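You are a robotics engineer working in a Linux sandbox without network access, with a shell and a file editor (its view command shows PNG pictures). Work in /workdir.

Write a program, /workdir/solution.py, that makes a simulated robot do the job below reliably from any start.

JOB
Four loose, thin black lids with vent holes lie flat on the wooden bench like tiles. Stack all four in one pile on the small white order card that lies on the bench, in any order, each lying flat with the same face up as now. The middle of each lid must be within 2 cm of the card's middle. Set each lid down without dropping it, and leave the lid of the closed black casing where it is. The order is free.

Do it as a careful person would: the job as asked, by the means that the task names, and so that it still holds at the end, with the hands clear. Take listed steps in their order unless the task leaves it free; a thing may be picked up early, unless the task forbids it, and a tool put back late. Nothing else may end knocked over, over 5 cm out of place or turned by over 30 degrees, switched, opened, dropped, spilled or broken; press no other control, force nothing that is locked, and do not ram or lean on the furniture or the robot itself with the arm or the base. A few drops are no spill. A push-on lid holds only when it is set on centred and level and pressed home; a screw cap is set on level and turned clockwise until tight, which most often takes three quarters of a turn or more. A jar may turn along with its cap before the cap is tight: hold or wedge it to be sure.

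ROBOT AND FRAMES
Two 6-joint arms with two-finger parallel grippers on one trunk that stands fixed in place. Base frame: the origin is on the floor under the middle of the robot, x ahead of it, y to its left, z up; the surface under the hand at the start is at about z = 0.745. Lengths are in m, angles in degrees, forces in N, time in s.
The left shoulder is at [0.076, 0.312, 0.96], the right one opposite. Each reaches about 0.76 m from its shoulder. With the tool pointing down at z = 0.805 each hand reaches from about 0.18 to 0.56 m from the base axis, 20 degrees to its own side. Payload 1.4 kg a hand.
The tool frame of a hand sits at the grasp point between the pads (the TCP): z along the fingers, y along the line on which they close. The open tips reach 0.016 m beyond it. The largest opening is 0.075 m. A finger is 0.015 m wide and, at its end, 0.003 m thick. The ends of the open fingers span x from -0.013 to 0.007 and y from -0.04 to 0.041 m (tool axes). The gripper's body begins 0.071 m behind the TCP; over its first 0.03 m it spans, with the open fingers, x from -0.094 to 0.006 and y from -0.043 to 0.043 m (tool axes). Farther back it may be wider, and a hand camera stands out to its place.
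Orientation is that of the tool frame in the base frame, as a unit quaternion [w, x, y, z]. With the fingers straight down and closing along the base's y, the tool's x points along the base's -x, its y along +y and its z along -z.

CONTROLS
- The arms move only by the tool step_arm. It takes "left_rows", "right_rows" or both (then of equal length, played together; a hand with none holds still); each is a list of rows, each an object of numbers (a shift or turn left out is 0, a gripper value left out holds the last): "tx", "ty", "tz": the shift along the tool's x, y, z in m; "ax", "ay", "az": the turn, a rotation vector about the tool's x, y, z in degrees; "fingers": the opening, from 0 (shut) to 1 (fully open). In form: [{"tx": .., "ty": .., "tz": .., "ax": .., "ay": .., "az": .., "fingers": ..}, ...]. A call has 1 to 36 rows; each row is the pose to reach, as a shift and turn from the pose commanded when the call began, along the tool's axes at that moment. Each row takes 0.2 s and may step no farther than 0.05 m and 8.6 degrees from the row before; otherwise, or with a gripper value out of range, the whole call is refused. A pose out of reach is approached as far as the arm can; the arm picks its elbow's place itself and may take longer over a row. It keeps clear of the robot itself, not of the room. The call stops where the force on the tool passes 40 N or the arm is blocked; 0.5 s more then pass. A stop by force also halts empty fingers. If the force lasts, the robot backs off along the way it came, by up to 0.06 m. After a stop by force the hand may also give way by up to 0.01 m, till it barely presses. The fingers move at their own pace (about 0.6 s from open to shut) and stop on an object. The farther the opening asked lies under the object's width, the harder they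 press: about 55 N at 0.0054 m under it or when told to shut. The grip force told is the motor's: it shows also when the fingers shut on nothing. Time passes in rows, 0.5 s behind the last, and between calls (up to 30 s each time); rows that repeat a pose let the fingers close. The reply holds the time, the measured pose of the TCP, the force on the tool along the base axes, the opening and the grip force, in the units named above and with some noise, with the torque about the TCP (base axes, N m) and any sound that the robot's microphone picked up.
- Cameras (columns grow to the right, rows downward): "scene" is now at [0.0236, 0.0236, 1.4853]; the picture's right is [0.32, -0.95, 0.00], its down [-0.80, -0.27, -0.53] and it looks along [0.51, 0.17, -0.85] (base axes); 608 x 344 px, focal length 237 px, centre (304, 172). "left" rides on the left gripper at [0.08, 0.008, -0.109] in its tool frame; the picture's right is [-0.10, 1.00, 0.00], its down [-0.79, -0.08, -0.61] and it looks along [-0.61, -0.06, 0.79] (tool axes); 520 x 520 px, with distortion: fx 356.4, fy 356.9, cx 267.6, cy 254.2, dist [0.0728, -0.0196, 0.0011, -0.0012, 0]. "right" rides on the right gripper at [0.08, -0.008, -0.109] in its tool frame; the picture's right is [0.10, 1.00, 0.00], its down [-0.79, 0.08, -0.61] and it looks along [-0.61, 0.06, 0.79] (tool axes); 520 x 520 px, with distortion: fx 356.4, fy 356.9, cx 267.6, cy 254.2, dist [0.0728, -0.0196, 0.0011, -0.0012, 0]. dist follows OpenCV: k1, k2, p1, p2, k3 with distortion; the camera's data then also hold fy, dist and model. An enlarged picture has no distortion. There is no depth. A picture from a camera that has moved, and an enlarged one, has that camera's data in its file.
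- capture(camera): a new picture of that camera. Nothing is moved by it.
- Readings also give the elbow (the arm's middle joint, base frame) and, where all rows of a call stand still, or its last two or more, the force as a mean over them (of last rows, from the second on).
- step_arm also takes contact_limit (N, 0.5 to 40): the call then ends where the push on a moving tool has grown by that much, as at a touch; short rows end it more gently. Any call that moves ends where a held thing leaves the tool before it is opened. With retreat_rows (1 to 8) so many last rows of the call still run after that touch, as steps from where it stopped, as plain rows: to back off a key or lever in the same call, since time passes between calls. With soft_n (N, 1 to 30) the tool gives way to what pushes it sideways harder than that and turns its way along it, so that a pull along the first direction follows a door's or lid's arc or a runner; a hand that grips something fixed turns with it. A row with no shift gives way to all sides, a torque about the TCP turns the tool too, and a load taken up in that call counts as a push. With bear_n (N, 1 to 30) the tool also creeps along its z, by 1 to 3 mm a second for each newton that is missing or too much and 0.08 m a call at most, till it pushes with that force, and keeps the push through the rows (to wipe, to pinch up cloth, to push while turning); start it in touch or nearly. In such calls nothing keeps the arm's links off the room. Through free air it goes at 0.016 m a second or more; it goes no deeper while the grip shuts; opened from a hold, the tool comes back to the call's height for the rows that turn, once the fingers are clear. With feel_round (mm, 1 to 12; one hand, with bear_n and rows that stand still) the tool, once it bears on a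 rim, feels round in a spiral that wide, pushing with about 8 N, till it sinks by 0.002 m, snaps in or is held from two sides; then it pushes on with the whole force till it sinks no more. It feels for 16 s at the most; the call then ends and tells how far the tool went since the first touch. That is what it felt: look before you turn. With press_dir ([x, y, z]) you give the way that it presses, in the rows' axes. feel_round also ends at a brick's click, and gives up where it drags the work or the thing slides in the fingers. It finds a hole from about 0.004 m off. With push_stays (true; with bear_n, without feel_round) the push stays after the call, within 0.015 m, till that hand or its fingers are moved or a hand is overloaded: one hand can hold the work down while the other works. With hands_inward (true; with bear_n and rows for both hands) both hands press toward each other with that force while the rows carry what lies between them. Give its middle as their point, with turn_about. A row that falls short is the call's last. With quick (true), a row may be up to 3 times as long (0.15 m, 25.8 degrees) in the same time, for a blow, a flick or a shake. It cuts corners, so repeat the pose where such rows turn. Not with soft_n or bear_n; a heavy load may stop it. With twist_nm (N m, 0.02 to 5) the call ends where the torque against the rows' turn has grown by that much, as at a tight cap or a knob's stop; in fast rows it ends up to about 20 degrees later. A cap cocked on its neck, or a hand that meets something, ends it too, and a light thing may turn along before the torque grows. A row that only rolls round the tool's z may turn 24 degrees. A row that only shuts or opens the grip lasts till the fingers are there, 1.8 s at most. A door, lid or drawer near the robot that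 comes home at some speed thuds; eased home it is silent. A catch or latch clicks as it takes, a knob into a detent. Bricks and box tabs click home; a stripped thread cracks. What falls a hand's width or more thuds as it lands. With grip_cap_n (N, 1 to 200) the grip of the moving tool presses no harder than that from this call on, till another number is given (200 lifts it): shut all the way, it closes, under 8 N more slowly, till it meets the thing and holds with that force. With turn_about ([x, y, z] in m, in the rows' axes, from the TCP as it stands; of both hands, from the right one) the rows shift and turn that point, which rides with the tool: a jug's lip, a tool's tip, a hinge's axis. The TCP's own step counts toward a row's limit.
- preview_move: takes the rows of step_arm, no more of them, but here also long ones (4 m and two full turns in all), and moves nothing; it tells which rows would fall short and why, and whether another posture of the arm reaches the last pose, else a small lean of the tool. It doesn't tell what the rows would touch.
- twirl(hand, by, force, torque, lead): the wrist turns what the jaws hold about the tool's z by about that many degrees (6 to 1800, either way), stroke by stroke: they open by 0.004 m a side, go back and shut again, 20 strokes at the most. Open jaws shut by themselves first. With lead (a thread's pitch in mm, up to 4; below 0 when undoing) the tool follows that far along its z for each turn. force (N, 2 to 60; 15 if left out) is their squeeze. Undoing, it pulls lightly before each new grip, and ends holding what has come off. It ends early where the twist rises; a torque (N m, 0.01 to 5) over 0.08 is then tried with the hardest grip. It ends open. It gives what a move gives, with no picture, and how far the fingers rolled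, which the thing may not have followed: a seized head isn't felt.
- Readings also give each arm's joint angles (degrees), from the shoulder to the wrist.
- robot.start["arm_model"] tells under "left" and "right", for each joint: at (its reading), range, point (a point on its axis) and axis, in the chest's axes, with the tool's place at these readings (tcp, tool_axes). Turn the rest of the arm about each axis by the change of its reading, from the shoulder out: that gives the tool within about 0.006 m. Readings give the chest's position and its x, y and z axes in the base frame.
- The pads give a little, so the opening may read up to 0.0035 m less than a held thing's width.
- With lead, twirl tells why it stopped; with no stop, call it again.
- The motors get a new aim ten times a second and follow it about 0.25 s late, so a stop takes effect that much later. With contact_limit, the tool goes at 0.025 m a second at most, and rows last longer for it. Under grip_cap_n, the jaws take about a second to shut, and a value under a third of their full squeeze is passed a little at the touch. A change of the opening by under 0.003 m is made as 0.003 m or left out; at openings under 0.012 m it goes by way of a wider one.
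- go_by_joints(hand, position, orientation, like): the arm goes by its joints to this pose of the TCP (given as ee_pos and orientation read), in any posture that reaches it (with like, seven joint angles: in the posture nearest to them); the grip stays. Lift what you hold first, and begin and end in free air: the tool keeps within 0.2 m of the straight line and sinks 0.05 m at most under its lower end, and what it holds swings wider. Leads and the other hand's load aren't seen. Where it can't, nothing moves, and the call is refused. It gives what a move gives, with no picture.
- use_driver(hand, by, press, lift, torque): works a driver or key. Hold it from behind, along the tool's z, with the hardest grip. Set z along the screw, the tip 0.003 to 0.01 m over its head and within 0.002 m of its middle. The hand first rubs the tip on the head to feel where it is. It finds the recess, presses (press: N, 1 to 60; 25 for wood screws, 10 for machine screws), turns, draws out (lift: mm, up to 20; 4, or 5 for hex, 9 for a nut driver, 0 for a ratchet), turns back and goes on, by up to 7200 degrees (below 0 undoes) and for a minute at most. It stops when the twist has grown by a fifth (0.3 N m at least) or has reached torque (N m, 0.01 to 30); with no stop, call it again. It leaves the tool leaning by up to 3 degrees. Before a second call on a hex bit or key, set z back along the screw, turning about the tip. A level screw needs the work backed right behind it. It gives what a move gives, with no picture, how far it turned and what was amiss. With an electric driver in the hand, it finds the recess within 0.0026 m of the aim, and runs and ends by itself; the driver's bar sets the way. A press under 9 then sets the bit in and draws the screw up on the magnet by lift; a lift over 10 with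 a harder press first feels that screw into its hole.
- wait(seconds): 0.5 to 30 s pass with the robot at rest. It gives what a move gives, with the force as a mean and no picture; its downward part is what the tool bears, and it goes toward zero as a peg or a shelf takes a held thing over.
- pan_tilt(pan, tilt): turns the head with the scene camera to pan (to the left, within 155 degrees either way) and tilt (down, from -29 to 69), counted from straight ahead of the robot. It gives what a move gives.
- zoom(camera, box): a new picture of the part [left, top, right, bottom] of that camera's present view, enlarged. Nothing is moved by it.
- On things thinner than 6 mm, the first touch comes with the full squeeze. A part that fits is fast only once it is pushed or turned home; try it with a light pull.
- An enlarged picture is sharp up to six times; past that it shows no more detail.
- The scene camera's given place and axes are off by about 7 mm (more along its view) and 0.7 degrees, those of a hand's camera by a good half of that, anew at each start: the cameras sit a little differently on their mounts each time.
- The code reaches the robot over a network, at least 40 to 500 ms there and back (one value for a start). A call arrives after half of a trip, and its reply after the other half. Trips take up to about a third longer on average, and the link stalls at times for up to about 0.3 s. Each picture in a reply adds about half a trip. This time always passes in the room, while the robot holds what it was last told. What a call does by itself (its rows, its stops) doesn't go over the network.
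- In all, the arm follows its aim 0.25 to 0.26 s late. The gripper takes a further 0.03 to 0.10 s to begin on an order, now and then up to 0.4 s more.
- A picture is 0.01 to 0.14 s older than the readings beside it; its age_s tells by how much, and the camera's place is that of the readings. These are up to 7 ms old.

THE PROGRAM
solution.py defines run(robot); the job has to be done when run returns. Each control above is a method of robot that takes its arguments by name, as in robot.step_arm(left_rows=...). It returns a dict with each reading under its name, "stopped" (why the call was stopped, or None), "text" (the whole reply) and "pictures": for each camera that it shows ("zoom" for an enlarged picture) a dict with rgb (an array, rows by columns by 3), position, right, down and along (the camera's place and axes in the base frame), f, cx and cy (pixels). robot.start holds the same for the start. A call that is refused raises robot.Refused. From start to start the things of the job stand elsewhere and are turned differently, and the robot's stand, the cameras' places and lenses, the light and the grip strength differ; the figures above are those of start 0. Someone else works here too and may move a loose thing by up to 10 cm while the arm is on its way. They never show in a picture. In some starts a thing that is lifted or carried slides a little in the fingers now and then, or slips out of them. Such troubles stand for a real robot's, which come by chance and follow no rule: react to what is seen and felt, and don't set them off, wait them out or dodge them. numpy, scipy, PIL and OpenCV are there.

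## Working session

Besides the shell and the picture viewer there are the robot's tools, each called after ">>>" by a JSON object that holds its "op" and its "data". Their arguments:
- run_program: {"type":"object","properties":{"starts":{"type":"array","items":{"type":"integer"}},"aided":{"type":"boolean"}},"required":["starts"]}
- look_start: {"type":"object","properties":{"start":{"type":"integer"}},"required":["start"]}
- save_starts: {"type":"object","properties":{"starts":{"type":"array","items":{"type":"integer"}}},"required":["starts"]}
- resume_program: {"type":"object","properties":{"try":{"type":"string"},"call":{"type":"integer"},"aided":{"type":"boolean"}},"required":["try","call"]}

Start 0 reads:
time: 0.0
left_ee_pos: [0.2459, 0.4825, 1.0154]
left_orientation: [0.001, 0.0, 1.0, 0.008]
left_force: [-0.9, -0.5, -0.3]
left_wrist_torque: [-0.01, 0.03, -0.01]
left_width: 0.0751
left_finger_force: 0.1
left_joint angles: [-38.2, 4.4, 0.0, 91.9, 83.0, 90.6, -38.1]
left_elbow: [0.0919, 0.3251, 1.223]
right_ee_pos: [0.3102, -0.1234, 0.9632]
right_orientation: [0.001, 0.0, 1.0, 0.004]
right_force: [-0.5, 0.0, -1.2]
right_wrist_torque: [0.02, -0.03, 0.01]
right_width: 0.0751
right_finger_force: 0.1
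right_joint angles: [30.8, 15.3, 0.0, 90.9, 73.4, 89.7, 30.8]
right_elbow: [0.1372, -0.2541, 1.2149]
chest position: [-0.0002, 0.0001, 0.96]
chest axes: [[1.0, -0.0003, 0.0], [0.0003, 1.0, 0.0], [0.0, 0.0, 1.0]]
head pan, tilt: [18.8, 57.8]
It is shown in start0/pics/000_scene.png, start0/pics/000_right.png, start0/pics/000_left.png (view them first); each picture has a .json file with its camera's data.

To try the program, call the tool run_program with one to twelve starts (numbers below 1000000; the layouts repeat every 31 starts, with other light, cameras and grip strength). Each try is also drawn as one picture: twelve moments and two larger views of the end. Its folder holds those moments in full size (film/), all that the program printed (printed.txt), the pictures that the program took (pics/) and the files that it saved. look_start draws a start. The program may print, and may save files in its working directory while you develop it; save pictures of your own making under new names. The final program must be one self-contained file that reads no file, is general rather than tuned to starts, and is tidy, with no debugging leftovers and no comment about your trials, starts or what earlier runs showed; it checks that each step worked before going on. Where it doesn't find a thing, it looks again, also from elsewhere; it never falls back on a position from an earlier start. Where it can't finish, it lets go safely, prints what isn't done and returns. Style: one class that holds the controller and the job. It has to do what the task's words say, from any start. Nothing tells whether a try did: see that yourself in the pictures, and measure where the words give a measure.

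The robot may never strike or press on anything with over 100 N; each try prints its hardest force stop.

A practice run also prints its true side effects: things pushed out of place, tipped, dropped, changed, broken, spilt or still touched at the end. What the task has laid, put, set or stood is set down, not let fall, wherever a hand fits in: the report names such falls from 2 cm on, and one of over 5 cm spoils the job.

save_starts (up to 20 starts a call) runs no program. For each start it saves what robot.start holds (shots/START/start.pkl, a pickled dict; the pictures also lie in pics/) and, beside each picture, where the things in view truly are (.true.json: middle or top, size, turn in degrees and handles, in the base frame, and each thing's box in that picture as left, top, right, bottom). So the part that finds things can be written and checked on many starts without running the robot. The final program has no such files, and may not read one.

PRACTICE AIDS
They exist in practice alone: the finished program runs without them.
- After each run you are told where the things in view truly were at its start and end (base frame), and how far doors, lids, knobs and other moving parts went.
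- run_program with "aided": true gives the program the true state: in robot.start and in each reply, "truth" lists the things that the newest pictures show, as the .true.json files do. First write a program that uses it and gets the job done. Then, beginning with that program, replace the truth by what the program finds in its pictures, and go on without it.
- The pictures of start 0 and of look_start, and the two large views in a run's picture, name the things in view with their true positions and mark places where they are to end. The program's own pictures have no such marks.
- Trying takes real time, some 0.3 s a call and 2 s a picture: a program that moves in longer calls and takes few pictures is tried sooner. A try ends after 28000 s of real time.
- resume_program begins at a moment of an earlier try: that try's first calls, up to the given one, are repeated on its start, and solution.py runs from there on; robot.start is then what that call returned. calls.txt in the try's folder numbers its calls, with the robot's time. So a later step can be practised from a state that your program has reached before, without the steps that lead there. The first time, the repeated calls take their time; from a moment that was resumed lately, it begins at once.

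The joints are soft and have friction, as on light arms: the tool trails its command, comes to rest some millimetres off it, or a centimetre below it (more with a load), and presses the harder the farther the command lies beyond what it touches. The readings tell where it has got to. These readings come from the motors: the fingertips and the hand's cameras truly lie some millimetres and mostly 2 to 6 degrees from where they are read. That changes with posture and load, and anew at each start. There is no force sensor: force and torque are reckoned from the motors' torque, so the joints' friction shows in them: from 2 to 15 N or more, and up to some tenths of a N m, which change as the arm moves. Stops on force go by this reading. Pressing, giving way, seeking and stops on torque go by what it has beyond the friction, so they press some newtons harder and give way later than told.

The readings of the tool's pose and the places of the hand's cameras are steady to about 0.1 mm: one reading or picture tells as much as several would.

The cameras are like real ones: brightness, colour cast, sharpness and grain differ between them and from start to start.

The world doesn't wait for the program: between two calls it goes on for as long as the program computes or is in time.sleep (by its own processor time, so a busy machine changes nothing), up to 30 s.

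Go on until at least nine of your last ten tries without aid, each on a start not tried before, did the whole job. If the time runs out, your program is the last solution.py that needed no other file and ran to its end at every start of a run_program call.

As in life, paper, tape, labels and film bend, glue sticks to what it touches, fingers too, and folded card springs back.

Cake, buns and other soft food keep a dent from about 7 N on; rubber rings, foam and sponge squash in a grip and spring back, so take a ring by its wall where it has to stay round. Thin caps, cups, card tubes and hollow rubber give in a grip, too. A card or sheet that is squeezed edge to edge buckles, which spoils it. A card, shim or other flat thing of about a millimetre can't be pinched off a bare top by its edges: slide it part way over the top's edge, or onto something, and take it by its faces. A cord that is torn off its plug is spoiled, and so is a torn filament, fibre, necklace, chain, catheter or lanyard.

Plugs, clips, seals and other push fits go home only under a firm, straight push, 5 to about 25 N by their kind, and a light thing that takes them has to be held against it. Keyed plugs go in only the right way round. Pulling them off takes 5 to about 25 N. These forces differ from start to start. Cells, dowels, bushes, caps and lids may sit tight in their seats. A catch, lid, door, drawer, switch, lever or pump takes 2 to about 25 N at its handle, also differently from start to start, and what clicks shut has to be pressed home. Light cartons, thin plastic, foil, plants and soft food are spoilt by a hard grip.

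```bash
cd /workdir; ls -laR . | head -50; for f in start0/pics/*.json; do echo $f; cat $f; echo; done; nproc; python3 -V
```

```text
.:
total 16
drwxr-xr-x  4 agent agent 4096 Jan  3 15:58 .
drwxr-xr-x 22 root  root  4096 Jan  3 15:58 ..
drwxr-xr-x  2 agent agent 4096 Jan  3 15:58 pics
drwxr-xr-x  3 agent agent 4096 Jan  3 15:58 start0

./pics:
total 8
drwxr-xr-x 2 agent agent 4096 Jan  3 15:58 .
drwxr-xr-x 4 agent agent 4096 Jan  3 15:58 ..

./start0:
total 12
drwxr-xr-x 3 agent agent 4096 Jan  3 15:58 .
drwxr-xr-x 4 agent agent 4096 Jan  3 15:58 ..
drwxr-xr-x 2 agent agent 4096 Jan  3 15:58 pics

./start0/pics:
total 920
drwxr-xr-x 2 agent agent   4096 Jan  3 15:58 .
drwxr-xr-x 3 agent agent   4096 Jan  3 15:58 ..
-rw-r--r-- 1 agent agent    276 Jan  1  1970 000_left.json
-rw-r--r-- 1 agent agent 340301 Jan  1  1970 000_left.png
-rw-r--r-- 1 agent agent    276 Jan  1  1970 000_right.json
-rw-r--r-- 1 agent agent 276383 Jan  1  1970 000_right.png
-rw-r--r-- 1 agent agent    198 Jan  1  1970 000_scene.json
-rw-r--r-- 1 agent agent 298717 Jan  1  1970 000_scene.png
start0/pics/000_left.json
{"position": [0.1659, 0.4878, 1.1252], "right": [0.0961, 0.9953, 0.0176], "down": [0.7859, -0.0867, 0.6123], "along": [0.611, -0.045, -0.7903], "f": 356.4, "cx": 267.6, "cy": 254.2, "fy": 356.9, "dist": [0.0728, -0.0196, 0.0011, -0.0012, 0], "model": "radial", "age_s": 0.111}
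start0/pics/000_right.json
{"position": [0.23, -0.1333, 1.0714], "right": [-0.0976, 0.9952, 0.0096], "down": [0.7855, 0.0711, 0.6148], "along": [0.6112, 0.0675, -0.7887], "f": 356.4, "cx": 267.6, "cy": 254.2, "fy": 356.9, "dist": [0.0728, -0.0196, 0.0011, -0.0012, 0], "model": "radial", "age_s": 0.093}
start0/pics/000_scene.json
{"position": [0.0236, 0.0236, 1.4853], "right": [0.3219, -0.9468, 0.0], "down": [-0.8008, -0.2722, -0.5335], "along": [0.5051, 0.1717, -0.8458], "f": 236.6, "cx": 304.0, "cy": 172.0, "age_s": 0.106}
2
Python 3.13.15
```

View /workdir/start0/pics/000_scene.png

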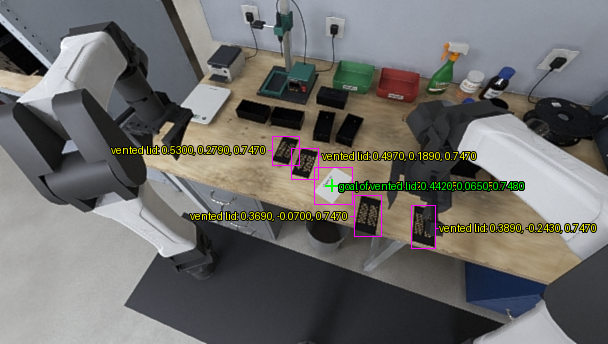

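View /workdir/start0/pics/000_right.png

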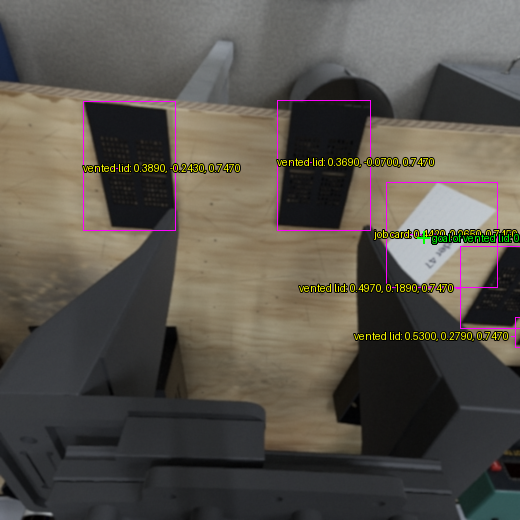

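View /workdir/start0/pics/000_left.png

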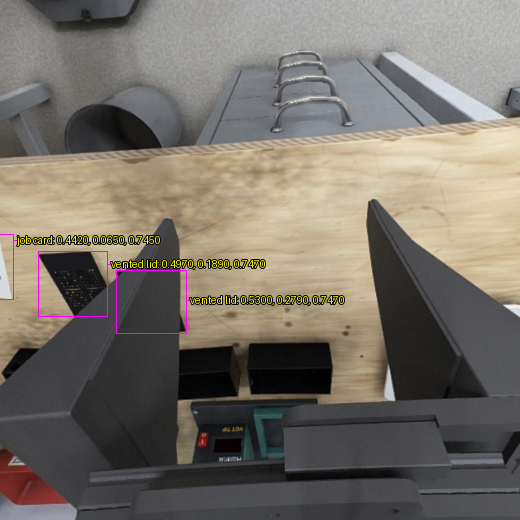

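>>> {"op": "save_starts", "data": {"starts": [0,1,2,3,4,5,6,7,8,9,10,11,12,13,14,15,16,17,18,19]}}

```text
shots/0: start.pkl, pics/000_scene.true.json, pics/000_right.true.json, pics/000_left.true.json
shots/1: start.pkl, pics/000_scene.true.json, pics/000_right.true.json, pics/000_left.true.json
shots/2: start.pkl, pics/000_scene.true.json, pics/000_right.true.json, pics/000_left.true.json
shots/3: start.pkl, pics/000_scene.true.json, pics/000_right.true.json, pics/000_left.true.json
shots/4: start.pkl, pics/000_scene.true.json, pics/000_right.true.json, pics/000_left.true.json
shots/5: start.pkl, pics/000_scene.true.json, pics/000_right.true.json, pics/000_left.true.json
shots/6: start.pkl, pics/000_scene.true.json, pics/000_right.true.json, pics/000_left.true.json
shots/7: start.pkl, pics/000_scene.true.json, pics/000_right.true.json, pics/000_left.true.json
shots/8: start.pkl, pics/000_scene.true.json, pics/000_right.true.json, pics/000_left.true.json
shots/9: start.pkl, pics/000_scene.true.json, pics/000_right.true.json, pics/000_left.true.json
shots/10: start.pkl, pics/000_scene.true.json, pics/000_right.true.json, pics/000_left.true.json
shots/11: start.pkl, pics/000_scene.true.json, pics/000_right.true.json, pics/000_left.true.json
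shots/12: start.pkl, pics/000_scene.true.json, pics/000_right.true.json, pics/000_left.true.json
shots/13: start.pkl, pics/000_scene.true.json, pics/000_right.true.json, pics/000_left.true.json
shots/14: start.pkl, pics/000_scene.true.json, pics/000_right.true.json, pics/000_left.true.json
shots/15: start.pkl, pics/000_scene.true.json, pics/000_right.true.json, pics/000_left.true.json
shots/16: start.pkl, pics/000_scene.true.json, pics/000_right.true.json, pics/000_left.true.json
shots/17: start.pkl, pics/000_scene.true.json, pics/000_right.true.json, pics/000_left.true.json
shots/18: start.pkl, pics/000_scene.true.json, pics/000_right.true.json, pics/000_left.true.json
shots/19: start.pkl, pics/000_scene.true.json, pics/000_right.true.json, pics/000_left.true.json
```

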